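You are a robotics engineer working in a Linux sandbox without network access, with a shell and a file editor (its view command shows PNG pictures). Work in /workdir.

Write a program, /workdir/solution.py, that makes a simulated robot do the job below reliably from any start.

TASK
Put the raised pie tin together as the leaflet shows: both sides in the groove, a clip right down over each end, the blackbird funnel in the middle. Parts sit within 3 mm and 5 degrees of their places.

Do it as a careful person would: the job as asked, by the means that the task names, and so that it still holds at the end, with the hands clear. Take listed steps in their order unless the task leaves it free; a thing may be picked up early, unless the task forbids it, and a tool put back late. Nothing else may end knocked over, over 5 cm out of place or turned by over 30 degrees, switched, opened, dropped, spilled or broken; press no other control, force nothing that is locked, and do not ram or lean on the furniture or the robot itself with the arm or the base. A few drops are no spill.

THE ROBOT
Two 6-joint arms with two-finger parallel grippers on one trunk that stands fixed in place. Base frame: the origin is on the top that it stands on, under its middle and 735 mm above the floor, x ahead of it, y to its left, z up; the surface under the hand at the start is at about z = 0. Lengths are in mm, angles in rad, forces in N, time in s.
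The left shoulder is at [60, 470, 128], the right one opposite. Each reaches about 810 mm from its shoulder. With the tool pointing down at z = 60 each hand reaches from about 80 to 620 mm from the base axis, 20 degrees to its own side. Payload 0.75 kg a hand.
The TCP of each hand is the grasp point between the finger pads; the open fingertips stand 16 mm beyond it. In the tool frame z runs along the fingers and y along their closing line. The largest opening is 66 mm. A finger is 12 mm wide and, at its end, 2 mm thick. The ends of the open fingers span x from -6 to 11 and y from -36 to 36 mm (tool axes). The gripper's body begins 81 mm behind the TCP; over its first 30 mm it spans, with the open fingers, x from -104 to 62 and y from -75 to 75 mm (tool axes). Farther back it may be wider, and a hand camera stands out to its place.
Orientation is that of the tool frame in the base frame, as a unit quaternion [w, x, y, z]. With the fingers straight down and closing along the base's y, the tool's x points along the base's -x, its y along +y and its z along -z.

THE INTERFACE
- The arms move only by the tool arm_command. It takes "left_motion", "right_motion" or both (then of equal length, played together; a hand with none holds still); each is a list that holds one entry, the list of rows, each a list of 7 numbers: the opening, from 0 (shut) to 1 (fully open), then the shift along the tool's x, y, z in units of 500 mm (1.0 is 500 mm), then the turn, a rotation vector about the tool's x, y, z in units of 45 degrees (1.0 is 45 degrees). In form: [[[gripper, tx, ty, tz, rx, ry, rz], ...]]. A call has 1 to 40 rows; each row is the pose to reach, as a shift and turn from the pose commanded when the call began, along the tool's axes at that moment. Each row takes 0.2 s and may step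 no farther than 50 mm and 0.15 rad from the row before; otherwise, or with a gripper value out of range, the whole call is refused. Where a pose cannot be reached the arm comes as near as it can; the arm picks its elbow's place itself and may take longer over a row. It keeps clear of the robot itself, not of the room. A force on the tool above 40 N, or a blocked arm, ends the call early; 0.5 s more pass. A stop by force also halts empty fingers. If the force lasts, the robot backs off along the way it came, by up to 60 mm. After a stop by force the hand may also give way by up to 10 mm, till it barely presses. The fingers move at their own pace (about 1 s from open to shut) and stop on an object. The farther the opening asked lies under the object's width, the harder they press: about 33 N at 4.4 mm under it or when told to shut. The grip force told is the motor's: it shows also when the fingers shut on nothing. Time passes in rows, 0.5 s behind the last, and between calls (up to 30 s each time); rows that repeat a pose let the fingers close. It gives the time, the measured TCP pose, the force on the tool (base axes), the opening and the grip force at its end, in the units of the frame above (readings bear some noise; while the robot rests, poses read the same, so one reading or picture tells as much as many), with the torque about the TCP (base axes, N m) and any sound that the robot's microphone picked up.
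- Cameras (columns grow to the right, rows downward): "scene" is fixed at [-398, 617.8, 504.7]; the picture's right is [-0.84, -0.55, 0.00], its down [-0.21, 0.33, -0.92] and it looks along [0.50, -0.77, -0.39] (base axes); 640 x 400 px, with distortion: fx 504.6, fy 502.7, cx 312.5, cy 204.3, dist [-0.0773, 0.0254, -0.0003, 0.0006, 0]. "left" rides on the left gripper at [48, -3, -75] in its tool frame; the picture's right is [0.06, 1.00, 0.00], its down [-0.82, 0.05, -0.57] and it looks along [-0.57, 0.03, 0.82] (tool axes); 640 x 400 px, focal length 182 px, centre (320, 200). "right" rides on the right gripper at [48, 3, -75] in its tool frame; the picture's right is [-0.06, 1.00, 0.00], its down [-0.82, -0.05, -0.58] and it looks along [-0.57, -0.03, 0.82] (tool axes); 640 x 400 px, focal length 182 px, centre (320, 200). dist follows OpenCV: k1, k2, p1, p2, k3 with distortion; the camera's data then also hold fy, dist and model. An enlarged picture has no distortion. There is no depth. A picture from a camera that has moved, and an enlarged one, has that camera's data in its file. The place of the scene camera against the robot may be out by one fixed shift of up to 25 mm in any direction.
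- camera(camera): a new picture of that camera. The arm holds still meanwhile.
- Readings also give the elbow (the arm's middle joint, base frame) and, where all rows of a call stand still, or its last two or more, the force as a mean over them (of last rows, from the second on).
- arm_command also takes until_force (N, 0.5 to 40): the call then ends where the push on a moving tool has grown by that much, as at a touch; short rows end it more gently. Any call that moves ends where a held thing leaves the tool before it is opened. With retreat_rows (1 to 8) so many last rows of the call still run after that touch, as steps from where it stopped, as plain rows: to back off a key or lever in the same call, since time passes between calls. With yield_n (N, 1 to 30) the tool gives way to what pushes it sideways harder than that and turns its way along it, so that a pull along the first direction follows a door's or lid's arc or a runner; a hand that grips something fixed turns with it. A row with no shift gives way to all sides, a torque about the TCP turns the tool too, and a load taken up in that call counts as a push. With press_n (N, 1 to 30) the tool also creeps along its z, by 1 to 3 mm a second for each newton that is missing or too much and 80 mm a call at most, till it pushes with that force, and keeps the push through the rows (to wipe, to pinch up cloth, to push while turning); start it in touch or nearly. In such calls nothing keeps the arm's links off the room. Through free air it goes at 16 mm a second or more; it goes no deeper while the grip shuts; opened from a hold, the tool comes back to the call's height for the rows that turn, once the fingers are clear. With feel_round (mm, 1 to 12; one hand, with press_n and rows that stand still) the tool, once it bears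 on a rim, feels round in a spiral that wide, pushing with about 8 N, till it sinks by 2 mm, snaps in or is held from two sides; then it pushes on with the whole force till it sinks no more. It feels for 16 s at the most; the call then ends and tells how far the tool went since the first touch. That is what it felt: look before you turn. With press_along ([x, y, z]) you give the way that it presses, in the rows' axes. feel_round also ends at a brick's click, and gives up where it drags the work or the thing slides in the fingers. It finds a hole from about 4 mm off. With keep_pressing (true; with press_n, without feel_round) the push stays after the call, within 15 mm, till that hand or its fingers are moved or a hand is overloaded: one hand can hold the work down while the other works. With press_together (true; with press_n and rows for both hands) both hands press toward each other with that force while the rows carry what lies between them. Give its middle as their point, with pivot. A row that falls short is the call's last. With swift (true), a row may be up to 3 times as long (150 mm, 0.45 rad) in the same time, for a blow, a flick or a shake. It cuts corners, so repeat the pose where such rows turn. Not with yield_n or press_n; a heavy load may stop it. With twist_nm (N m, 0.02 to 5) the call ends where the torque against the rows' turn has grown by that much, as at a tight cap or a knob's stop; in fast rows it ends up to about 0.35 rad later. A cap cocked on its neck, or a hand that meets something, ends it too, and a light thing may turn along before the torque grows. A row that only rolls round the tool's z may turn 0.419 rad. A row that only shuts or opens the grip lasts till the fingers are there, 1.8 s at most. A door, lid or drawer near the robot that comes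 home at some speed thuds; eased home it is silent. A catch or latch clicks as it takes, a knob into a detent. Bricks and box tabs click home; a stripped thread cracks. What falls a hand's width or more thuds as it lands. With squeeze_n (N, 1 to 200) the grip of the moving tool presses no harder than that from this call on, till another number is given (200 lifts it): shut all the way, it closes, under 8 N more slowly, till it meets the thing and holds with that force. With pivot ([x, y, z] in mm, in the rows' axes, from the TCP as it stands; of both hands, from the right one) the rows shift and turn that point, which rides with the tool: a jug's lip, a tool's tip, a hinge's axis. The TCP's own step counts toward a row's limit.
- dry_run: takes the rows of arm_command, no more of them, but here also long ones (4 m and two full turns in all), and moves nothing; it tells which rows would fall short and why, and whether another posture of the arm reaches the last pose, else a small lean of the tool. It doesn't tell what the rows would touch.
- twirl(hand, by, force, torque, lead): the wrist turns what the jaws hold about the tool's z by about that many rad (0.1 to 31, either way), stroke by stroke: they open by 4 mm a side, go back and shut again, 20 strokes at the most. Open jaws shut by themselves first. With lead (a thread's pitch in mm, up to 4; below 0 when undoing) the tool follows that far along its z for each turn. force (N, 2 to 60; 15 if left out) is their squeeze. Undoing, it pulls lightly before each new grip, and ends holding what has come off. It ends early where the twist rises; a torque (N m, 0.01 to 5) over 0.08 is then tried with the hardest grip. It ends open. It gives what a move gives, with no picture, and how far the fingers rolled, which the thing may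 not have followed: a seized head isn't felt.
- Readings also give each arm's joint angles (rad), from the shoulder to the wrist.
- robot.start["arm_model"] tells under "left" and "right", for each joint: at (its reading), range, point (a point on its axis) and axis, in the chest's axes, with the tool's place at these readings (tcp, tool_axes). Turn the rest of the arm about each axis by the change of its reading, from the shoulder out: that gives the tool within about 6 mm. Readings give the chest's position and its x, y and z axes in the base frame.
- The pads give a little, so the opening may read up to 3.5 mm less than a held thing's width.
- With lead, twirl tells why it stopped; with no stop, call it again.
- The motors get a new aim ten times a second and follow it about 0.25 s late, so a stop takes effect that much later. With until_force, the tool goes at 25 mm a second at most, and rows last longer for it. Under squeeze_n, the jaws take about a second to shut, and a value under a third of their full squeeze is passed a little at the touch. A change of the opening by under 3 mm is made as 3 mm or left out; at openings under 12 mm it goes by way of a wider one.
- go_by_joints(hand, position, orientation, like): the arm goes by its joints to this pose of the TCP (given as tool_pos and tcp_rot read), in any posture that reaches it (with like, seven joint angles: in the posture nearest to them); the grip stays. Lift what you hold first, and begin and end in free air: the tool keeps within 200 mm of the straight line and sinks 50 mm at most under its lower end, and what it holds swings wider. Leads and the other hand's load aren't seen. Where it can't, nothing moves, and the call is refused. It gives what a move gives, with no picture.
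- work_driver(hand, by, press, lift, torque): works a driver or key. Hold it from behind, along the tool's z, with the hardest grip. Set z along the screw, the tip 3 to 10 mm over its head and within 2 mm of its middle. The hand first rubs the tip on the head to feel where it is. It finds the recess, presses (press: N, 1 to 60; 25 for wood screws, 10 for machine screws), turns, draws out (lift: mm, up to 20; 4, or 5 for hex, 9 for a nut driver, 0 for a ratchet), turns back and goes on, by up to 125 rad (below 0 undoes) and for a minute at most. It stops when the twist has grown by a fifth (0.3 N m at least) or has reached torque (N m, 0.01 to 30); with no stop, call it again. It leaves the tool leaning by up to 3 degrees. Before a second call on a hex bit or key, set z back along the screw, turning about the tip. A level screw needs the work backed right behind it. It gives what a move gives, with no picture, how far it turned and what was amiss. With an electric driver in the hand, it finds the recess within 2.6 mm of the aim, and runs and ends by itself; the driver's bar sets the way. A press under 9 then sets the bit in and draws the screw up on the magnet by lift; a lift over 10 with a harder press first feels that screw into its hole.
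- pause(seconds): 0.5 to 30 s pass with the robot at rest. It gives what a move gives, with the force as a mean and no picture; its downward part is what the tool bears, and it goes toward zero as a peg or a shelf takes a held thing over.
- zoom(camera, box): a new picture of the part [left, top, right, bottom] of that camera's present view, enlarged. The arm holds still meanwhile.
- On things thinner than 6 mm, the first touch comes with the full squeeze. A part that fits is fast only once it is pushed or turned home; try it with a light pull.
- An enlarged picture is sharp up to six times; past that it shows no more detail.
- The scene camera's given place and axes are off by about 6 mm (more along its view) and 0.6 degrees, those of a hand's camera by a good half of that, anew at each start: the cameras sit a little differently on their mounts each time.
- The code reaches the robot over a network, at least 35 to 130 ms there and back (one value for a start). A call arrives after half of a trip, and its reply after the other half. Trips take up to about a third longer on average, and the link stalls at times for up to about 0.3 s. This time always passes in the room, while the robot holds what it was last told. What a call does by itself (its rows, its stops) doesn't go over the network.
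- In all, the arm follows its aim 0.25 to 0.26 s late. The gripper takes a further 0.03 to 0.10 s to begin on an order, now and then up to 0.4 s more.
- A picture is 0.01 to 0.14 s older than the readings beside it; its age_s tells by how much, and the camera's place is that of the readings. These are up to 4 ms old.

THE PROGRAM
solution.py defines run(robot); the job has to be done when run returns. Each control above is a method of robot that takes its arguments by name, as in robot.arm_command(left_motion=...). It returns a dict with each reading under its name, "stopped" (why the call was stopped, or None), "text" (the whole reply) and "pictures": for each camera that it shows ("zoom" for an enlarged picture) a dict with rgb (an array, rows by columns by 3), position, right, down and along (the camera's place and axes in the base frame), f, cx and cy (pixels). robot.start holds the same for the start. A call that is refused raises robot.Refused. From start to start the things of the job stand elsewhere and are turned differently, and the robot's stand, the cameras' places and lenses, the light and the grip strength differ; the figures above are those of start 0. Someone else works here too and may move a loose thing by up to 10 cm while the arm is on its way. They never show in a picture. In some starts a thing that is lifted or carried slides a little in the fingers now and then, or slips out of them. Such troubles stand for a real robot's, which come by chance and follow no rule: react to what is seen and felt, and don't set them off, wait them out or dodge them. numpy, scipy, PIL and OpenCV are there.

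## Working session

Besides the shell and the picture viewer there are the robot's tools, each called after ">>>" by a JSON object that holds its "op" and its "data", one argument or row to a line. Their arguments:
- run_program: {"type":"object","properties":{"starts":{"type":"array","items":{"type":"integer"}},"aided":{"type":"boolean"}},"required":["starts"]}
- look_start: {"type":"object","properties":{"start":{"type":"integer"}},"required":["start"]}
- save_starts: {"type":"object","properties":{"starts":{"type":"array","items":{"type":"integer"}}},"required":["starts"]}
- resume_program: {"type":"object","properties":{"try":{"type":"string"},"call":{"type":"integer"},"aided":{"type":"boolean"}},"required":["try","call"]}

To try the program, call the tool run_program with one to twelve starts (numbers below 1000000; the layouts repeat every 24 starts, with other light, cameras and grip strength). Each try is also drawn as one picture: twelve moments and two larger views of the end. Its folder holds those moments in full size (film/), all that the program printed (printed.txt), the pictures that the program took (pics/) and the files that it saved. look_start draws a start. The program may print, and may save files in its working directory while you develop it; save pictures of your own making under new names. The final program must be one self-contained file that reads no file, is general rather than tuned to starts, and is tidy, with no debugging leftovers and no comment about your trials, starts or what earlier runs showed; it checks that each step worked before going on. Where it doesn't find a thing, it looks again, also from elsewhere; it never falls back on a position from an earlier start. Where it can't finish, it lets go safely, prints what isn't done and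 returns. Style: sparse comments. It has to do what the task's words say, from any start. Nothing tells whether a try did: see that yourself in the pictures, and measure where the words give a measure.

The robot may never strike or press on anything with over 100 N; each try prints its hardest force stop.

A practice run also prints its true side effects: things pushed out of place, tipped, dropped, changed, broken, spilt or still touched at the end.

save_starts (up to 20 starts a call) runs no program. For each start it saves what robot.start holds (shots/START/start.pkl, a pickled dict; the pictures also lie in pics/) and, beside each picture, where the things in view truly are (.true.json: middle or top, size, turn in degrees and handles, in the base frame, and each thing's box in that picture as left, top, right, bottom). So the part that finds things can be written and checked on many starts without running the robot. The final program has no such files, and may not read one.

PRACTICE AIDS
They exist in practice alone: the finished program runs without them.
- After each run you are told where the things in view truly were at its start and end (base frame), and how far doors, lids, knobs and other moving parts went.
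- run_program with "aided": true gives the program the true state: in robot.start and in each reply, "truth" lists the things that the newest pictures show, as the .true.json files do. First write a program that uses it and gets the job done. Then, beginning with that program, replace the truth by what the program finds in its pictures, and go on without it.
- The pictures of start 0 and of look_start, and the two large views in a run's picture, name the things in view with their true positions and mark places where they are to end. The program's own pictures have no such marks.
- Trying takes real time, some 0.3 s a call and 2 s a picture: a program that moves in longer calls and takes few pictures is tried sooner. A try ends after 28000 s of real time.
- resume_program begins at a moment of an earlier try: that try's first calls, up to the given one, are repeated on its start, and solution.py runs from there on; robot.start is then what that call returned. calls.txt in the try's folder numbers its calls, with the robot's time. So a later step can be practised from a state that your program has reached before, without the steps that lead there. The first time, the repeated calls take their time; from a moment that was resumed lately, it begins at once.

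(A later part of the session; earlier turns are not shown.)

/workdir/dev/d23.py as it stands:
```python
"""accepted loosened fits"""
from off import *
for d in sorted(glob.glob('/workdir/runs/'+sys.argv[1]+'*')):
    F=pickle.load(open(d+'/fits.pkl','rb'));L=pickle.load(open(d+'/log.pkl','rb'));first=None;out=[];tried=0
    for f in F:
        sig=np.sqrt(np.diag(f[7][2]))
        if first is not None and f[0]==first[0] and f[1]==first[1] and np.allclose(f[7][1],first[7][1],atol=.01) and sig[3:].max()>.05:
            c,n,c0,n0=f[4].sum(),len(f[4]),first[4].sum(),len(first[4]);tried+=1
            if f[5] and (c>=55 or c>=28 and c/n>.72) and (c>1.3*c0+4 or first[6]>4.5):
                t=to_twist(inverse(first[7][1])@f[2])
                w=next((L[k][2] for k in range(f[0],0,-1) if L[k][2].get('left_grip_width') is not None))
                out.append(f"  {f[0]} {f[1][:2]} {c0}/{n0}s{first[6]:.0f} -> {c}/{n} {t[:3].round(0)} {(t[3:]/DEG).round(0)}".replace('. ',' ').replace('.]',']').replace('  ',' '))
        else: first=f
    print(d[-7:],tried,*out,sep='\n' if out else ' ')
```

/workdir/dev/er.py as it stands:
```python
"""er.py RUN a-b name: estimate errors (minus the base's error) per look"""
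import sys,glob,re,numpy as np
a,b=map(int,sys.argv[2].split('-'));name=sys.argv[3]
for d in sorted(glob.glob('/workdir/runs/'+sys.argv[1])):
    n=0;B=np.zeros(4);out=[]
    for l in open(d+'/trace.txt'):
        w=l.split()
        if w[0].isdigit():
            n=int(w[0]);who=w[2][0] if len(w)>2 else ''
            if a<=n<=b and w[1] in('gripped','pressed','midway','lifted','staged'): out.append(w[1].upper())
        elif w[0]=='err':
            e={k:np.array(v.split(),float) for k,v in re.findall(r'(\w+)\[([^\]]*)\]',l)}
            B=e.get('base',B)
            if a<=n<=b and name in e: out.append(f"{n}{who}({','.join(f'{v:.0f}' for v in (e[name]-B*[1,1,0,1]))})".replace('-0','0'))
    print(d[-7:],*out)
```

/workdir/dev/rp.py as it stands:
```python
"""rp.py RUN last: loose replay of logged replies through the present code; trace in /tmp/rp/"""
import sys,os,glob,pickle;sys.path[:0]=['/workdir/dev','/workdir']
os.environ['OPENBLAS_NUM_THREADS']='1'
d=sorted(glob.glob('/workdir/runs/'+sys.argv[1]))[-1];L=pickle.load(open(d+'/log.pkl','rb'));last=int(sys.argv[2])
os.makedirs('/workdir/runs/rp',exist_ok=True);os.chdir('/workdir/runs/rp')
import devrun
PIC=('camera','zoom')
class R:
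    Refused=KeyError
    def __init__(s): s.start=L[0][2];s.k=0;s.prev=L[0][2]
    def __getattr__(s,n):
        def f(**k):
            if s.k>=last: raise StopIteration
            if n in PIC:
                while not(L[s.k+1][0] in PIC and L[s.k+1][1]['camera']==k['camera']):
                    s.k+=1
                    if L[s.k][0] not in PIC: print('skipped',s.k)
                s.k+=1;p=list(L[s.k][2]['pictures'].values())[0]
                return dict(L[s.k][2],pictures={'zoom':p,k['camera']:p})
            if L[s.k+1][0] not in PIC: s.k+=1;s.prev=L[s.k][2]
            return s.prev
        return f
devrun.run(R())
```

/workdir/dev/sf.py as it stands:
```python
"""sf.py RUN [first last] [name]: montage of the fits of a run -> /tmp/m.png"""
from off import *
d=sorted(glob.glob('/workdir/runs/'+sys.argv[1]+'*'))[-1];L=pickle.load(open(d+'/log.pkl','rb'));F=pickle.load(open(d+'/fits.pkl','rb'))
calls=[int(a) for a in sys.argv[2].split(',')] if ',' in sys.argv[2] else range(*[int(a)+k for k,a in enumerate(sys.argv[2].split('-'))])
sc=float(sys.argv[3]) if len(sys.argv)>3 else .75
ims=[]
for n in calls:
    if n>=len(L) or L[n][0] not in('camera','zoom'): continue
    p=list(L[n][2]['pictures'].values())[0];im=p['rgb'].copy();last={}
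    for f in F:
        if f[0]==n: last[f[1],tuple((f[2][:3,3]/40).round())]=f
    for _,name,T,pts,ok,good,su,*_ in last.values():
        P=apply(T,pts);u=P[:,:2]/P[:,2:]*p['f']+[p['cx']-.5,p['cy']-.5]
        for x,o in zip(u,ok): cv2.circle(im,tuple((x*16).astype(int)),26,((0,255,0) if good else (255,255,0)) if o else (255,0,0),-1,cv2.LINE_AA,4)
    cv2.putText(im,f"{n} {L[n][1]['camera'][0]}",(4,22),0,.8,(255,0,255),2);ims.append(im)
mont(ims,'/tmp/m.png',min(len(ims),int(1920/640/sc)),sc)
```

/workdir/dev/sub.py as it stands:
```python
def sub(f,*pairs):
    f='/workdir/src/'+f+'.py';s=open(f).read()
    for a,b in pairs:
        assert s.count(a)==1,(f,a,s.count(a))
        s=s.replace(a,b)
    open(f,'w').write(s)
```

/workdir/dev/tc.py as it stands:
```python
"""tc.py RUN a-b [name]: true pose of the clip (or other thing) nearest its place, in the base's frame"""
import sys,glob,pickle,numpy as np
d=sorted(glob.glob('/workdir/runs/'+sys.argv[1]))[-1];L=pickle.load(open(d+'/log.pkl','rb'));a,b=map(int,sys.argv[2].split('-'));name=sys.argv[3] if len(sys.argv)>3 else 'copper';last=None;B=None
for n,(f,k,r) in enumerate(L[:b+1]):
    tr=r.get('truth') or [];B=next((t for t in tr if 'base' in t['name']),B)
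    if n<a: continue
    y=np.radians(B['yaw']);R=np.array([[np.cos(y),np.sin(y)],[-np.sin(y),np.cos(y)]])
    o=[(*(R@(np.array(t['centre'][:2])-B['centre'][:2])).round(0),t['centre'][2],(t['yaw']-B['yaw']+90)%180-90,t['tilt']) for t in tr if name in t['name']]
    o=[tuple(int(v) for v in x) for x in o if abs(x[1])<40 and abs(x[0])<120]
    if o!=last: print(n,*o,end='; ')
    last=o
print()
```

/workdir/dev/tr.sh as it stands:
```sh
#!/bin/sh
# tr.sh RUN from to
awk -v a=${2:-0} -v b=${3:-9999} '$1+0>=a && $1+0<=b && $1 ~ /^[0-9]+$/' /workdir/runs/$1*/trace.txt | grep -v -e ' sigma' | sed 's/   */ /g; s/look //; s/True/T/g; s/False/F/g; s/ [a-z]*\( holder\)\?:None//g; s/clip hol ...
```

>>> {"op": "run_program", "data": {
  "starts": [49,50,5,52,69,14,51,54,59,64,67,70],
  "aided": true
}}

```text
start 49: the program ran to its end; ended at 638 s after 311 calls; force stops 0; side effects: none; picture: runs/022_start49/film.png
truly, at the start (base frame, mm): pie tin base middle [192.0, -72.0, 9.0], turned -31.0 degrees; fluted tin side middle [122.0, 303.0, 38.0], turned 51.0 degrees; fluted tin side middle [244.0, -338.0, 38.0], turned -55.0 degrees; copper clip middle [92.0, -271.0, 50.0], turned -77.0 degrees; copper clip middle [106.0, -329.0, 50.0], turned -77.0 degrees; blackbird pie funnel middle [22.0, 123.0, 46.0], turned 103.0 degrees; clip holder middle [99.0, -300.0, 33.0], turned -77.0 degrees
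truly, at the end (base frame, mm): pie tin base middle [193.0, -71.0, 9.0], turned -31.0 degrees; fluted tin side middle [205.0, -50.0, 42.0], turned -31.0 degrees; fluted tin side middle [180.0, -93.0, 42.0], turned 149.0 degrees; copper clip middle [117.0, -26.0, 63.0], turned 149.0 degrees; copper clip middle [270.0, -118.0, 63.0], turned 148.0 degrees; blackbird pie funnel middle [193.0, -72.0, 57.0], turned 150.0 degrees; clip holder middle [99.0, -300.0, 33.0], turned -77.0 degrees
the first side: the side doesn't go in

start 50: the program ran to its end; ended at 678 s after 346 calls; force stops 0; side effects: none; picture: runs/022_start50/film.png
truly, at the start (base frame, mm): pie tin base middle [252.0, -57.0, 9.0], turned -27.0 degrees; fluted tin side middle [182.0, 149.0, 38.0], turned -6.0 degrees; fluted tin side middle [255.0, -292.0, 38.0], turned 35.0 degrees; copper clip middle [46.0, -173.0, 50.0], turned -119.0 degrees; blackbird pie funnel middle [47.0, 225.0, 46.0], turned 107.0 degrees
truly, at the end (base frame, mm): pie tin base middle [254.0, -55.0, 9.0], turned -26.0 degrees; fluted tin side middle [264.0, -33.0, 42.0], turned -26.0 degrees; fluted tin side middle [243.0, -78.0, 42.0], turned 154.0 degrees; copper clip middle [172.0, -16.0, 63.0], turned 155.0 degrees; copper clip middle [334.0, -95.0, 63.0], turned -26.0 degrees; blackbird pie funnel middle [254.0, -56.0, 57.0], turned -28.0 degrees; clip holder middle [61.0, -147.0, 33.0], turned -119.0 degrees
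the first side: the side isn't where it was
the first side: the side slipped out
the first side: the side isn't where it was

start 5: the program ran to its end; ended at 676 s after 345 calls; force stops 0; side effects: none; picture: runs/022_start5/film.png
truly, at the start (base frame, mm): pie tin base middle [192.0, 84.0, 9.0], turned -30.0 degrees; fluted tin side middle [199.0, 319.0, 38.0], turned 51.0 degrees; fluted tin side middle [195.0, -313.0, 38.0], turned -74.0 degrees; blackbird pie funnel middle [13.0, 192.0, 46.0], turned 51.0 degrees; leaflet middle [506.0, 55.0, 133.0], turned -93.0 degrees
truly, at the end (base frame, mm): pie tin base middle [192.0, 83.0, 9.0], turned -29.0 degrees; fluted tin side middle [203.0, 105.0, 42.0], turned -28.0 degrees; fluted tin side middle [180.0, 61.0, 42.0], turned 152.0 degrees; copper clip middle [114.0, 126.0, 63.0], turned -28.0 degrees; copper clip middle [271.0, 41.0, 63.0], turned 151.0 degrees; blackbird pie funnel middle [192.0, 84.0, 57.0], turned 151.0 degrees; clip holder middle [68.0, -237.0, 33.0], turned -106.0 degrees

start 52: the program ran to its end; ended at 586 s after 291 calls; force stops 0; side effects: none; picture: runs/022_start52/film.png
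truly, at the start (base frame, mm): pie tin base middle [201.0, 31.0, 9.0], turned -145.0 degrees; fluted tin side middle [85.0, 340.0, 38.0], turned 7.0 degrees; fluted tin side middle [310.0, -195.0, 38.0], turned 32.0 degrees; copper clip middle [88.0, -177.0, 50.0], turned -94.0 degrees; copper clip middle [83.0, -237.0, 50.0], turned -94.0 degrees; blackbird pie funnel middle [95.0, 200.0, 46.0], turned -108.0 degrees; leaflet middle [499.0, 123.0, 133.0], turned -82.0 degrees; clip holder middle [86.0, -207.0, 33.0], turned -94.0 degrees
truly, at the end (base frame, mm): pie tin base middle [202.0, 31.0, 9.0], turned -145.0 degrees; fluted tin side middle [188.0, 51.0, 42.0], turned 35.0 degrees; fluted tin side middle [216.0, 10.0, 42.0], turned -145.0 degrees; copper clip middle [127.0, -22.0, 63.0], turned 36.0 degrees; copper clip middle [276.0, 83.0, 63.0], turned 35.0 degrees; blackbird pie funnel middle [202.0, 30.0, 57.0], turned -146.0 degrees; clip holder middle [86.0, -207.0, 33.0], turned -94.0 degrees; leaflet middle [499.0, 123.0, 133.0], turned -82.0 degrees

start 69: the program ran to its end; ended at 583 s after 292 calls; force stops 0; side effects: none; picture: runs/022_start69/film.png
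truly, at the start (base frame, mm): pie tin base middle [183.0, -56.0, 9.0], turned -84.0 degrees; fluted tin side middle [196.0, 315.0, 38.0], turned 30.0 degrees; fluted tin side middle [272.0, -340.0, 38.0], turned 92.0 degrees; copper clip middle [9.0, -188.0, 50.0], turned -85.0 degrees; copper clip middle [14.0, -248.0, 50.0], turned -85.0 degrees; blackbird pie funnel middle [120.0, 96.0, 46.0], turned 93.0 degrees; leaflet middle [486.0, 48.0, 133.0], turned -96.0 degrees; clip holder middle [11.0, -218.0, 33.0], turned -85.0 degrees
truly, at the end (base frame, mm): pie tin base middle [182.0, -56.0, 9.0], turned -84.0 degrees; fluted tin side middle [158.0, -58.0, 42.0], turned 96.0 degrees; fluted tin side middle [207.0, -53.0, 42.0], turned -84.0 degrees; copper clip middle [191.0, -146.0, 63.0], turned -84.0 degrees; copper clip middle [173.0, 34.0, 63.0], turned -85.0 degrees; blackbird pie funnel middle [183.0, -56.0, 57.0], turned 96.0 degrees; clip holder middle [13.0, -218.0, 33.0], turned -85.0 degrees

start 14: the program ran to its end; ended at 550 s after 290 calls; force stops 0; side effects: none; picture: runs/022_start14/film.png
truly, at the start (base frame, mm): pie tin base middle [229.0, -86.0, 9.0], turned -100.0 degrees; fluted tin side middle [238.0, 274.0, 38.0], turned -12.0 degrees; fluted tin side middle [401.0, -360.0, 38.0], turned -18.0 degrees; copper clip middle [14.0, -243.0, 50.0], turned -116.0 degrees; leaflet middle [457.0, -48.0, 133.0], turned -97.0 degrees; clip holder middle [27.0, -216.0, 33.0], turned -116.0 degrees
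truly, at the end (base frame, mm): pie tin base middle [230.0, -87.0, 9.0], turned -100.0 degrees; fluted tin side middle [206.0, -82.0, 42.0], turned 80.0 degrees; fluted tin side middle [254.0, -91.0, 42.0], turned -100.0 degrees; copper clip middle [214.0, -174.0, 63.0], turned -101.0 degrees; blackbird pie funnel middle [231.0, -87.0, 57.0], turned 80.0 degrees; clip holder middle [27.0, -217.0, 33.0], turned -116.0 degrees

start 51: the program ran to its end; ended at 553 s after 282 calls; force stops 0; side effects: none; picture: runs/022_start51/film.png
truly, at the start (base frame, mm): pie tin base middle [143.0, 24.0, 9.0], turned -88.0 degrees; fluted tin side middle [242.0, 297.0, 38.0], turned -70.0 degrees; fluted tin side middle [233.0, -200.0, 38.0], turned -76.0 degrees; blackbird pie funnel middle [34.0, 84.0, 46.0], turned -105.0 degrees; leaflet middle [511.0, 36.0, 133.0], turned -98.0 degrees; clip holder middle [63.0, -209.0, 33.0], turned -114.0 degrees
truly, at the end (base frame, mm): pie tin base middle [142.0, 23.0, 9.0], turned -88.0 degrees; fluted tin side middle [118.0, 22.0, 42.0], turned 92.0 degrees; fluted tin side middle [167.0, 24.0, 42.0], turned -88.0 degrees; copper clip middle [145.0, -68.0, 63.0], turned -88.0 degrees; copper clip middle [139.0, 114.0, 63.0], turned 92.0 degrees; blackbird pie funnel middle [142.0, 22.0, 57.0], turned -88.0 degrees; clip holder middle [63.0, -209.0, 33.0], turned -114.0 degrees

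start 54: the program ran to its end; ended at 667 s after 330 calls; force stops 0; side effects: none; picture: runs/022_start54/film.png
truly, at the start (base frame, mm): pie tin base middle [172.0, -115.0, 9.0], turned 10.0 degrees; fluted tin side middle [233.0, 135.0, 38.0], turned 36.0 degrees; fluted tin side middle [296.0, -346.0, 38.0], turned -90.0 degrees; copper clip middle [72.0, -264.0, 50.0], turned -63.0 degrees; copper clip middle [99.0, -318.0, 50.0], turned -63.0 degrees; blackbird pie funnel middle [106.0, 7.0, 46.0], turned -55.0 degrees; clip holder middle [86.0, -291.0, 33.0], turned -63.0 degrees
truly, at the end (base frame, mm): pie tin base middle [172.0, -111.0, 9.0], turned 8.0 degrees; fluted tin side middle [168.0, -87.0, 42.0], turned 9.0 degrees; fluted tin side middle [176.0, -136.0, 42.0], turned -171.0 degrees; copper clip middle [83.0, -125.0, 63.0], turned -171.0 degrees; copper clip middle [261.0, -98.0, 63.0], turned 8.0 degrees; blackbird pie funnel middle [172.0, -111.0, 57.0], turned 8.0 degrees; clip holder middle [86.0, -291.0, 33.0], turned -63.0 degrees
the first side: the side isn't between the fingers

start 59: the program ran to its end; ended at 635 s after 320 calls; force stops 0; side effects: none; picture: runs/022_start59/film.png
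truly, at the start (base frame, mm): pie tin base middle [209.0, -28.0, 9.0], turned -56.0 degrees; fluted tin side middle [179.0, 253.0, 38.0], turned 175.0 degrees; fluted tin side middle [290.0, -343.0, 38.0], turned 3.0 degrees; blackbird pie funnel middle [36.0, 151.0, 46.0], turned -105.0 degrees; leaflet middle [471.0, -62.0, 133.0], turned -91.0 degrees; clip holder middle [122.0, -228.0, 33.0], turned -66.0 degrees
truly, at the end (base frame, mm): pie tin base middle [209.0, -29.0, 9.0], turned -56.0 degrees; fluted tin side middle [230.0, -16.0, 42.0], turned -56.0 degrees; fluted tin side middle [188.0, -42.0, 42.0], turned 124.0 degrees; copper clip middle [159.0, 46.0, 63.0], turned -55.0 degrees; copper clip middle [260.0, -105.0, 63.0], turned 123.0 degrees; blackbird pie funnel middle [209.0, -30.0, 57.0], turned -56.0 degrees; clip holder middle [122.0, -228.0, 33.0], turned -66.0 degrees
the whole tin: the side isn't where it was
Not done: a part doesn't sit in its place

start 64: the program ran to its end; ended at 561 s after 293 calls; force stops 0; side effects: none; picture: runs/022_start64/film.png
truly, at the start (base frame, mm): pie tin base middle [191.0, -46.0, 9.0], turned 100.0 degrees; fluted tin side middle [234.0, 306.0, 38.0], turned 101.0 degrees; fluted tin side middle [235.0, -363.0, 38.0], turned 163.0 degrees; copper clip middle [30.0, -221.0, 50.0], turned -79.0 degrees; copper clip middle [42.0, -280.0, 50.0], turned -79.0 degrees; blackbird pie funnel middle [-20.0, 177.0, 46.0], turned -146.0 degrees; clip holder middle [36.0, -251.0, 33.0], turned -79.0 degrees
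truly, at the end (base frame, mm): pie tin base middle [191.0, -47.0, 9.0], turned 100.0 degrees; fluted tin side middle [167.0, -51.0, 42.0], turned 99.0 degrees; fluted tin side middle [215.0, -43.0, 42.0], turned -81.0 degrees; copper clip middle [177.0, 42.0, 63.0], turned -80.0 degrees; copper clip middle [206.0, -135.0, 63.0], turned -81.0 degrees; blackbird pie funnel middle [191.0, -48.0, 57.0], turned -80.0 degrees; clip holder middle [37.0, -251.0, 33.0], turned -79.0 degrees

start 67: the program ran to its end; ended at 667 s after 346 calls; force stops 0; side effects: none; picture: runs/022_start67/film.png
truly, at the start (base frame, mm): pie tin base middle [188.0, 49.0, 9.0], turned 15.0 degrees; fluted tin side middle [272.0, 196.0, 38.0], turned 8.0 degrees; fluted tin side middle [242.0, -255.0, 38.0], turned 111.0 degrees; copper clip middle [46.0, -132.0, 50.0], turned -87.0 degrees; copper clip middle [49.0, -192.0, 50.0], turned -87.0 degrees; blackbird pie funnel middle [50.0, 177.0, 46.0], turned -157.0 degrees; clip holder middle [48.0, -162.0, 33.0], turned -87.0 degrees
truly, at the end (base frame, mm): pie tin base middle [188.0, 50.0, 9.0], turned 15.0 degrees; fluted tin side middle [181.0, 73.0, 42.0], turned 16.0 degrees; fluted tin side middle [195.0, 25.0, 42.0], turned -164.0 degrees; copper clip middle [102.0, 25.0, 63.0], turned -164.0 degrees; copper clip middle [276.0, 73.0, 63.0], turned 15.0 degrees; blackbird pie funnel middle [188.0, 49.0, 57.0], turned -165.0 degrees; clip holder middle [47.0, -162.0, 33.0], turned -87.0 degrees
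the whole tin: the side doesn't sit in its place
the whole tin: the side doesn't sit in its place

start 70: the program ran to its end; ended at 787 s after 400 calls; force stops 0; side effects: none; picture: runs/022_start70/film.png
truly, at the start (base frame, mm): pie tin base middle [156.0, -37.0, 9.0], turned -77.0 degrees; fluted tin side middle [132.0, 197.0, 38.0], turned -84.0 degrees; fluted tin side middle [263.0, -287.0, 38.0], turned -100.0 degrees; copper clip middle [14.0, -102.0, 50.0], turned -94.0 degrees; copper clip middle [9.0, -162.0, 50.0], turned -94.0 degrees; blackbird pie funnel middle [-22.0, 130.0, 46.0], turned 39.0 degrees; leaflet middle [455.0, 61.0, 133.0], turned -83.0 degrees; clip holder middle [12.0, -132.0, 33.0], turned -94.0 degrees
truly, at the end (base frame, mm): pie tin base middle [156.0, -37.0, 9.0], turned -77.0 degrees; fluted tin side middle [181.0, -32.0, 42.0], turned -78.0 degrees; fluted tin side middle [132.0, -42.0, 42.0], turned 102.0 degrees; copper clip middle [137.0, 51.0, 63.0], turned -77.0 degrees; copper clip middle [175.0, -124.0, 63.0], turned -77.0 degrees; blackbird pie funnel middle [157.0, -38.0, 57.0], turned 101.0 degrees
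the funnel: the funnel doesn't go in
```

```bash
cd /workdir
python dev/ev.py 022; for s in 49 50 5 54 59 67 70; do echo start $s; grep -e result -e TROUBLE -e midway -e pressed runs/022_start$s/trace.txt | sed 's/   */ /g; s/\[ */[/g; s/\. / /g; s/-0 /0 /g' | grep -v -e 'pressed -\?[01]\.' -e midway | cut -c1-60 | awk '{printf "%s;",$0} END{print ""}'; done
```

```text
 14 C+(-1.5,-0.6,0|-1,0) C-(0.4,1.5,0|0,0) F(-0.2,1.0,0|0,0) S+(-0.2,-0.2,0|0,0) S-(-0.8,-0.0,0|0,0)
 49 C+(0.2,-0.6,0|-1,0) C-(1.7,-0.6,0|0,0) F(0.5,-0.9,0|1,0) S+(-0.5,-0.3,0|0,0) S-(0.2,-1.1,0|0,0)
  5 C+(-0.5,1.6,0|0,0) C-(0.9,-0.2,0|1,0) F(-0.5,0.9,0|0,0) S+(-1.0,0.1,0|1,0) S-(0.2,-0.6,0|1,0)
 50 C+(-0.6,-0.9,0|0,0) C-(-0.8,-0.9,0|1,0) F(0.4,-0.9,0|-2,0) S+(-0.7,-0.3,0|0,0) S-(0.2,-1.0,0|0,0)
 51 C+(1.0,-0.2,0|0,0) C-(-1.0,0.2,0|0,0) F(1.0,-0.0,0|0,0) S+(-0.1,0.5,0|0,0) S-(0.2,0.5,0|0,0)
 52 C+(1.8,0.4,0|1,0) C-(-0.4,-0.2,0|0,0) F(0.6,0.8,0|-1,0) S+(0.6,0.7,0|0,0) S-(-0.0,0.1,0|0,0)
 54 C+(-0.1,0.5,0|0,0) C-(-0.1,-1.5,0|1,0) F(0.0,0.0,0|0,0) S+(-0.6,-0.2,0|1,0) S-(0.5,-0.8,0|1,0)
 59 C+(1.5,-0.2,0|-1,0) C-(-0.1,0.5,0|1,0) F(0.8,-0.6,0|0,0) S+(1.0,0.2,0|0,0) S-(-1.0,-0.2,0|0,0)
 64 C+(0.1,-1.7,0|0,0) C-(0.7,0.5,0|-1,0) F(-1.0,0.2,0|0,0) S+(0.2,-0.2,0|-1,0) S-(-0.2,0.2,0|-1,0)
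 67 C+(1.0,-0.6,0|0,0) C-(0.5,-1.9,0|1,0) F(-0.3,-1.0,0|0,0) S+(-0.8,-0.5,0|1,0) S-(0.3,-1.5,0|1,0)
 69 C+(0.4,-0.5,0|0,0) C-(-0.4,0.5,0|-1,0) F(0.1,1.0,0|0,0) S+(-0.4,0.7,0|0,0) S-(-0.5,0.4,0|0,0)
 70 C+(-1.0,-1.1,0|0,0) C-(-0.0,1.3,0|0,0) F(1.2,0.7,0|-2,0) S+(0.8,1.0,0|-1,0) S-(-0.5,-0.0,0|-1,0)
start 49
 57 result funnel [0.4 -0.4 0.2 -0.2 -0.1 -0.4]; 90 pressed 7.0 [0.3 -4.1 7.6 -1.1 -0.5 -0.1]; 90 TROUBLE the side doesn't go in;119 result side [0.1 0.6 0.1 0 0.1 0.1];164 result side [-0.6 -0.3 0.2 0 0 0.2];235 result clip [1.2 0.2 1.2 0.3 -1.6 0.5];304 result clip [1 -0.1 1.1 0.5 -0.9 -1.4];309 result clip [1 -0.3 0.7 0.2 -0.1 -0.5];
start 50
 66 result funnel [-0.1 0.2 0.1 0.2 0.1 -1.5]; 81 TROUBLE the side isn't where it was; 84 TROUBLE the side slipped out;110 TROUBLE the side isn't where it was;168 result side [-0.2 -0.3 0.1 -0.2 0.1 -0.3];209 result side [-0.2 -0.3 0 0 0 0.2];274 result clip [-0.4 0.3 0.1 0.3 0.1 0 ];341 result clip [-1 0.6 1.1 -1.4 0 -0.3];344 result clip [-0.3 0.6 0.5 0.7 0.2 -0.8];
start 5
 56 result funnel [0.1 -0.2 0.1 -0.4 0.1 -0.1];103 result side [-0.3 -0.3 0.1 0 0.1 0.3];148 result side [0.7 0.3 0 0 0.1 -0.6];223 result clip [-1.4 0.3 1.3 0.8 2.1 -0.3];292 pressed 2.0 [-2.5 1.3 1.3 0.9 1.6 -0.3];299 result clip [-1.8 0.7 1 0.5 -0.1 -0.3];304 result clip [-1.8 0.8 0.9 0.4 0 -0.1];340 result clip [-1.6 0.6 0.6 0.5 0.9 0.6];343 result clip [-0.9 1.1 -0.1 0.2 0.2 -0.1];
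start 54
 56 result funnel [-0.3 0 0.1 0.1 0.1 0.2]; 64 TROUBLE the side isn't between the fingers;115 result side [0.5 -0.4 0 0 0 -0.4];157 result side [-0.4 -0.4 -0.1 0 0.1 0.4];220 result clip [-1.3 -1.2 0.3 0.1 0.3 0.2];287 result clip [-0.6 -0.4 1 -0.5 0.4 0.3];290 result clip [-1.2 -1.8 0 0.3 0.2 -0.2];297 result clip [-1.1 -1.8 -0.2 0.2 0.3 -0.6];328 result clip [0.1 -1.3 0.4 0.4 -0.2 0.8];
start 59
 66 result funnel [-0.3 0.3 0.1 0 0 0.8];111 result side [-0.4 0 0 0 0.1 0 ];157 result side [1.5 -0.4 -0.1 0.1 0 -0.6];224 result clip [1.3 0 1 -0.1 -0.2 0.5];289 pressed 2.0 [2.5 -1 1.6 -1.9 -2 0.9];296 result clip [1.3 0.4 1.1 0.1 -1.1 1.1];299 result clip [1.7 -0.4 0.4 0 -0.3 0.9];302 result side [3.2 0 -0.1 -0.2 0.2 -1.7];307 TROUBLE the side isn't where it was;314 result clip [1.7 -0.5 0.7 0.2 -0.2 1.2];318 result funnel [0.1 1.1 -1.4 0 0.6 -2 ];
start 67
 56 result funnel [0.2 -0.6 0.1 -0.4 -0.1 -0.5]; 97 result side [0.1 0 0 0 0 0.6];137 result side [-0.1 0 0 0 0 -0.2];198 result clip [-1.6 0 0.6 -0.6 0.9 0.2];273 pressed 2.0 [-2.6 -0.3 1.7 -1.8 2.2 -0.4];280 result clip [-2.1 0.6 0.8 0.3 1.3 0.2];285 result clip [-1.7 0.6 0.7 0.4 0.8 -1 ];288 result clip [-1.8 -0.4 0.1 0.2 0.4 -0.9];289 result side [-3.5 -0.8 -0.3 0.1 -0.1 3.1];292 result side [-3.6 -0.7 -0.3 0.1 -0.1 3.1];292 TROUBLE the side doesn't sit in its place;295 result clip [-1.8 -0.5 0.3 0.2 0.5 -1.1];296 result side [-3.5 -0.6 -0.3 0.1 -0.1 3 ];297 result side [-3.4 -0.5 -0.3 0.1 -0.1 3.1];297 TROUBLE the side doesn't sit in its place;300 result clip [-2 -0.5 0.3 0.1 0.5 -1.3];305 result clip [-2 -0.5 0.3 0.1 0.6 -1.5];344 result clip [0 -0.6 0.4 0 0.4 0.5];
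start 70
 50 pressed 6.3 [3.6 0.6 6.6 0.3 -1.4 0.4]; 50 TROUBLE the funnel doesn't go in; 77 result funnel [0.6 -0.2 0.1 0 -0.1 -0.8];122 result side [-0.4 0 0 0 0 -0.3];171 result side [1.8 -0.2 0 0.1 0 -1.8];174 result side [1.7 -0.2 -0.1 0.2 0 -1.8];214 result side [0.5 -0.7 -0.5 -1.1 0.2 -1.2];219 result side [0.5 -0.7 -0.5 -0.9 0.2 -1.1];261 result side [1.4 -0.3 -0.1 0 0 -1.3];315 pressed 2.0 [0.5 0.5 1.2 0 -0.2 0.1];322 result clip [0.2 0.5 0.7 -0.1 -0.1 0.5];386 pressed 2.0 [1.9 -1.1 1.2 -0.4 -0.7 0 ];393 result clip [1.4 -0.8 0.7 -0.2 0 0.1];398 result clip [0.4 0.4 0.8 -0.4 0.1 1.6];
```

```bash
cd /workdir; awk '/^ *[0-9]/{n=$1} n>=243 && n<=292' runs/022_start67/trace.txt | grep -v -e down -e settle | sed 's/   */ /g; s/\[ */[/g; s/\. / /g; s/True/T/g; s/ [a-z]*:None//g; s/look //' | cut -c1-130; cd dev; python sf.py 022_start67 248,250,278,280,283,285,286,288,289 1
```

```text
251 right 943 cl11/14s4 cl21/21s1
 err clip[4.6 -1.9 1.2 -0.8]t1 base[3.5 -0.2 -0.5 -0.2]t0
251 sigma 2.98
253 left 968 base:T side:T side:T clip:T si49/60s1 si16/16s1 cl40/41s1
 err clip[4.2 -1.9 1.2 -0.8]t1 base[3.7 -0.4 -0.5 -0.3]t0
253 sigma 1.1
255 left 550 base:T side:T side:T clip:T si63/74s1 si25/33s1 si15/36s2 cl53/63s1
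 err clip[4.1 -1.8 0.2 -0.7]t1 base[3.6 -0.2 -0.5 -0.2]t0
255 sigma 0.86
257 left 437 base:T side:T side:T clip:T si51/71s1 si59/68s1 si55/62s2 cl38/38s2
 err clip[4.2 -1.8 0.5 -1 ]t1 base[3.5 -0.5 -0.5 -0.2]t0
257 sigma 0.67
257 midway [0.2 0.4 22.5]
273 pressed 2.0 [-2.6 -0.3 1.7 -1.8 2.2 -0.4]
278 right 1023 base:T clip:T cl36/36s2
 err clip[5.5 -1 1.5 -0.7]t0 base[3.9 -1.1 -0.5 -0.2]t0
278 sigma 1.09
280 left 494 base:T side:T side:T clip:T si46/57s1 si52/60s1 cl36/52s4 cl49/55s1 cl35/35s4
 err clip[4.6 -1.4 0.8 0.1]t0 base[3.3 -1.4 -0.5 -0.2]t0
280 sigma 0.98
280 result clip [-2.1 0.6 0.8 0.3 1.3 0.2]
281 right 1037 base:T clip:T si8/14s2 si11/15s1 cl26/30s3
 err clip[4.9 -1.8 0.7 -0.4]t0 base[3.6 -1.7 -0.5 -0.3]t0
281 sigma 0.83
283 left 501 base:T side:T side:T clip:T si47/57s1 si49/58s1 cl45/53s2
 err clip[4.7 -1.8 0.7 -0.9]t0 base[3.7 -1.6 -0.5 -0.2]t0
283 sigma 0.72
285 left 749 base:T side:T side:T clip:T si53/66s1 si53/62s1 cl48/51s2
 err clip[4.5 -1.8 0.6 -1.2]t0 base[3.7 -1.6 -0.5 -0.2]t0
285 sigma 0.66
285 result clip [-1.7 0.6 0.7 0.4 0.8 -1 ]
286 right 608 side:T side:T clip:T si30/34s4 si29/31s3 cl38/40s2
 err clip[4.1 -0.3 0.5 -2.3]t0 base[3.7 -2.1 -0.5 0 ]t0
286 sigma 1.35
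288 left 719 base:T side:T side:T clip:T si40/46s1 si45/52s1 cl35/53s2 cl41/53s1
 err clip[3.3 -0.3 0.1 -2.8]t0 base[3.8 -2.1 -0.5 0 ]t0
288 sigma 0.9
288 result clip [-1.8 -0.4 0.1 0.2 0.4 -0.9]
289 right 317 base:T side:T side:T ba31/60s3 si48/63s4 si53/73s1 si32/61s2 si37/62s1 si39/62s0
 err side[1.9 -4.5 -0.9 1 ]t0 base[4 -3.7 -0.5 -1.1]t0
289 sigma 0.47
289 result side [-3.5 -0.8 -0.3 0.1 -0.1 3.1]
290 right 317 base:T side:T side:T si45/61s2 si53/74s1 si37/61s1 si43/62s1
 err side[1.9 -4.4 -0.8 1.1]t0 base[3.9 -3.8 -0.5 -1.1]t0
290 sigma 0.45
292 left 530 base:T side:T side:T si64/78s2 si64/78s1
 err side[1.8 -4.2 -0.9 1.2]t0 base[4 -3.4 -0.5 -1 ]t0
292 sigma 0.43
292 result side [-3.6 -0.7 -0.3 0.1 -0.1 3.1]
292 TROUBLE the side doesn't sit in its place
```

View /tmp/m.png

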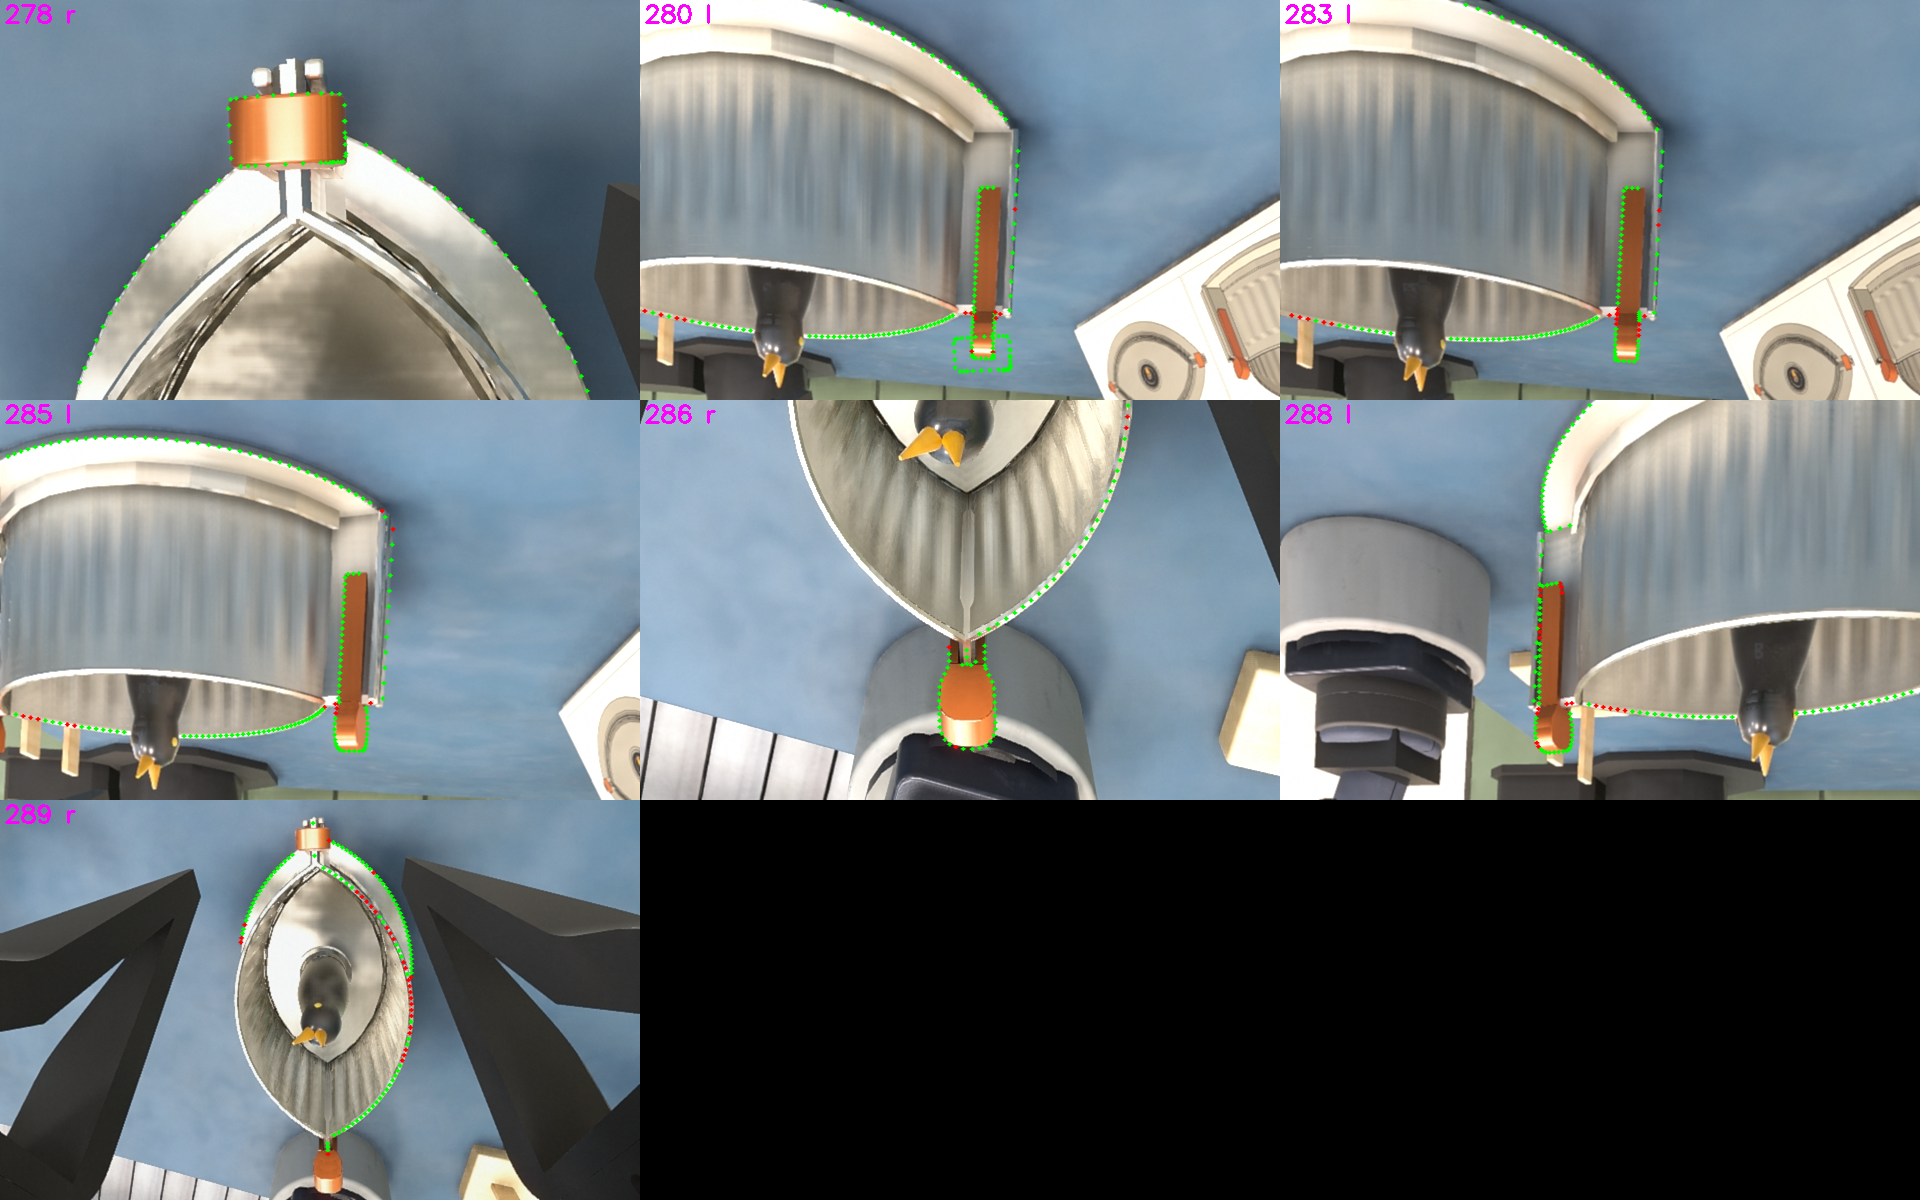

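```bash
cd /workdir; sh dev/tr.sh 022_start59 300 308 | tr '\n' ';'; echo; echo; sh dev/tr.sh 022_start49 72 100 | tr '\n' ';'; echo; python dev/er.py 022_start49 60-100 side; python dev/tc.py 022_start49 76-100 fluted; echo; sh dev/tr.sh 022_start70 33 54 | tr '\n' ';'; python dev/er.py 022_start70 20-54 funnel;python dev/tc.py 022_start70 33-54 funnel; echo; sh dev/tr.sh 022_start50 67 135 | tr '\n' ';'
```

```text
300 right 344 base:T side:F side:T si28/73s2 si36/72s1 si29/68s0 si50/63s3 si54/72s1;302 left 615 base:T side:T side:T si38/65s0 si39/57s0 si73/88s1;302 result side [ 3.2 -0. -0.1 -0.2 0.2 -1.7];303 right 346 base:T side:F side:T si28/73s3 si37/73s1 si38/73s0 si48/73s3 si50/60s1;305 left 612 base:T side:F side:T si36/89s0 si32/57s1 si40/64s1 si70/90s1 si70/91s1;307 left 563 base:T side:F side:T si34/90s1 si37/62s1 si43/66s1 si58/78s1 si70/120s1;307 TROUBLE the side isn't where it was;308 right 679 side:T clip:F ba1/31s2 si35/46s4 si33/36s1 cl16/80s1 cl40/78s1 cl28/67s1;

 75 right 182 base:T side:T si17/17s0; 77 left 322 base:T side:T si102/133s3 si98/132s1; 79 left 324 base:T side:T si70/117s1 si76/117s1; 79 staged 2.7 [-0.9 0.5 -0.7 -0.2 -0.4 -1.4]; 82 right 182 base:T side:T si13/17s0 si13/17s0; 84 left 584 base:T side:T si105/147s2 si105/147s0;84 settle 0; 85 down [0.8 1.2 8.8] [-1.7 -2.9 -0.8]; 86 down [0.3 2.7 8.1] [-0.7 -0.2 -0.5]; 87 down [1.9 3.1 7.4] [-0.4 0.9 1.5]; 88 down [1.9 3.1 7. ] [0.3 3.6 8.3]; 90 pressed 7.0 [ 0.3 -4.1 7.6 -1.1 -0.5 -0.1]; 90 TROUBLE the side doesn't go in; 91 deliver base [0. 0. 4.]; 94 right 182 base:T side:T si17/17s0; 96 left 320 base:T side:T si106/134s1 si106/134s0; 98 left 329 base:T side:T si75/117s1 si83/116s1; 98 staged 2.7 [-0.3 -0.2 -0.2 0.3 -0.3 -0.1];
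start49 61r(1,0,0,1) 65r(1,0,0,1) GRIPPED 69r(2,-1,0,-2) LIFTED 75r(-2,1,-1,-1) 77l(-1,0,-1,0) 79l(-1,-1,-1,0) STAGED 82r(-1,1,1,0) 84l(-1,0,0,0) PRESSED 94r(-1,1,0,0) 96l(-1,0,0,0) 98l(0,1,0,0) STAGED
76; 80 (1, -30, 60, 0, 0); 81 (1, -25, 51, 0, 0); 83 (1, -24, 52, 0, 0); 85 (1, -24, 50, 0, 0); 86 (-1, -22, 50, 0, 0); 87 (1, -21, 49, -1, 0); 91 (1, -21, 69, 0, 0); 92 (1, -19, 71, 0, 1); 93; 99 (2, -28, 59, 0, 0); 100 (1, -23, 51, 0, 0); 

 37 left 182 base:T funnel:T fu86/124s0 fu88/124s0; 39 right 618 base:T funnel:T fu29/38s3 fu33/43s1; 39 staged 31.5 [ 0.4 0.3 -0.4 -0.1 0.7 0. ]; 41 left 182 base:T funnel:T fu86/124s1 fu87/124s0;44 settle 3; 45 down [ 1.2 -0.8 6.8] [-1.1 5. -0.4]; 46 down [ 1.5 -2.3 6.9] [-0.4 -0.4 0.3]; 47 down [ 1.5 -2.8 6.4] [ 1.1 -3.7 6.4]; 48 down [ 1.2 -2.8 6.3] [ 1.6 -3.9 8.6]; 50 pressed 6.3 [ 3.6 0.6 6.6 0.3 -1.4 0.4]; 50 TROUBLE the funnel doesn't go in; 51 deliver base [ 0. 0. 11.]; 54 left 182 base:T funnel:T fu91/124s0 fu90/124s0;start70 24l(-2,-1,0,0) 28l(-2,-1,0,0) GRIPPED 32l(-2,-1,0,1) LIFTED 37l(-1,-1,1,1) 39r(0,0,1,1) STAGED 41l(-1,-1,0,1) PRESSED 54l(-1,0,0,1)
33; 35 (-70, -28, 84, -5, 1); 36 (-2, 1, 84, -1, 1); 38 (-1, 1, 84, -1, 1); 40 (-1, 0, 65, -1, 1); 42 (0, 0, 64, -2, 1); 43 (-1, 0, 64, -2, 0); 44 (-1, 0, 65, -1, 0); 45 (0, 2, 63, -1, 0); 46 (2, 1, 63, -1, 0); 47 (2, 1, 63, -1, 1); 50 (3, 1, 63, -1, 1); 51 (4, 3, 85, -1, 1); 52 (5, 3, 86, -1, 2); 53 (1, 2, 86, -1, 0); 

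 70 reviewed si73/74s1 fu16/18s2; 71 left 283 side:T si73/74s1; 75 left 182 side:T si40/40s1;76 settle 1; 77 gripped 2.9 [-0.1 -0.3 0.3 -0. -0. 0. ]; 79 left 182 side:T si15/18s1; 79 lifted 2.9 [ 1.2 0.3 0.2 0.1 -1.3 1.2]; 79 deliver base [0. 0. 4.]; 81 left 182 si1/16s1 si1/17s1 si24/36s3 si5/18s2 si7/20s2 si9/23s2; 81 TROUBLE the side isn't where it was; 84 TROUBLE the side slipped out;103 searched [-696. 608.] 8 [('side', T)] si77/87s1 si115/145s1 si34/43s1 si116/145s1 si34/43s1 si34/43s1;103 side left [ 0. 48. 72.] 8 base;107 reviewed si0/82s0 si0/79s0 fu54/75s2 fu54/73s1;108 left 259 side:F si0/82s0 si0/81s1;110 right 383 side:F si1/35s0 si3/41s1;110 TROUBLE the side isn't where it was;127 searched [-696. 608.] 8 [('side', T)] si83/99s1 si78/87s1 si124/162s1 si83/99s1 si124/162s1 si83/99s1;127 side left [ 0. 48. 72.] 16 base;131 reviewed si80/88s2 fu37/48s2 fu40/48s1;132 left 254 side:T si81/89s1;
```

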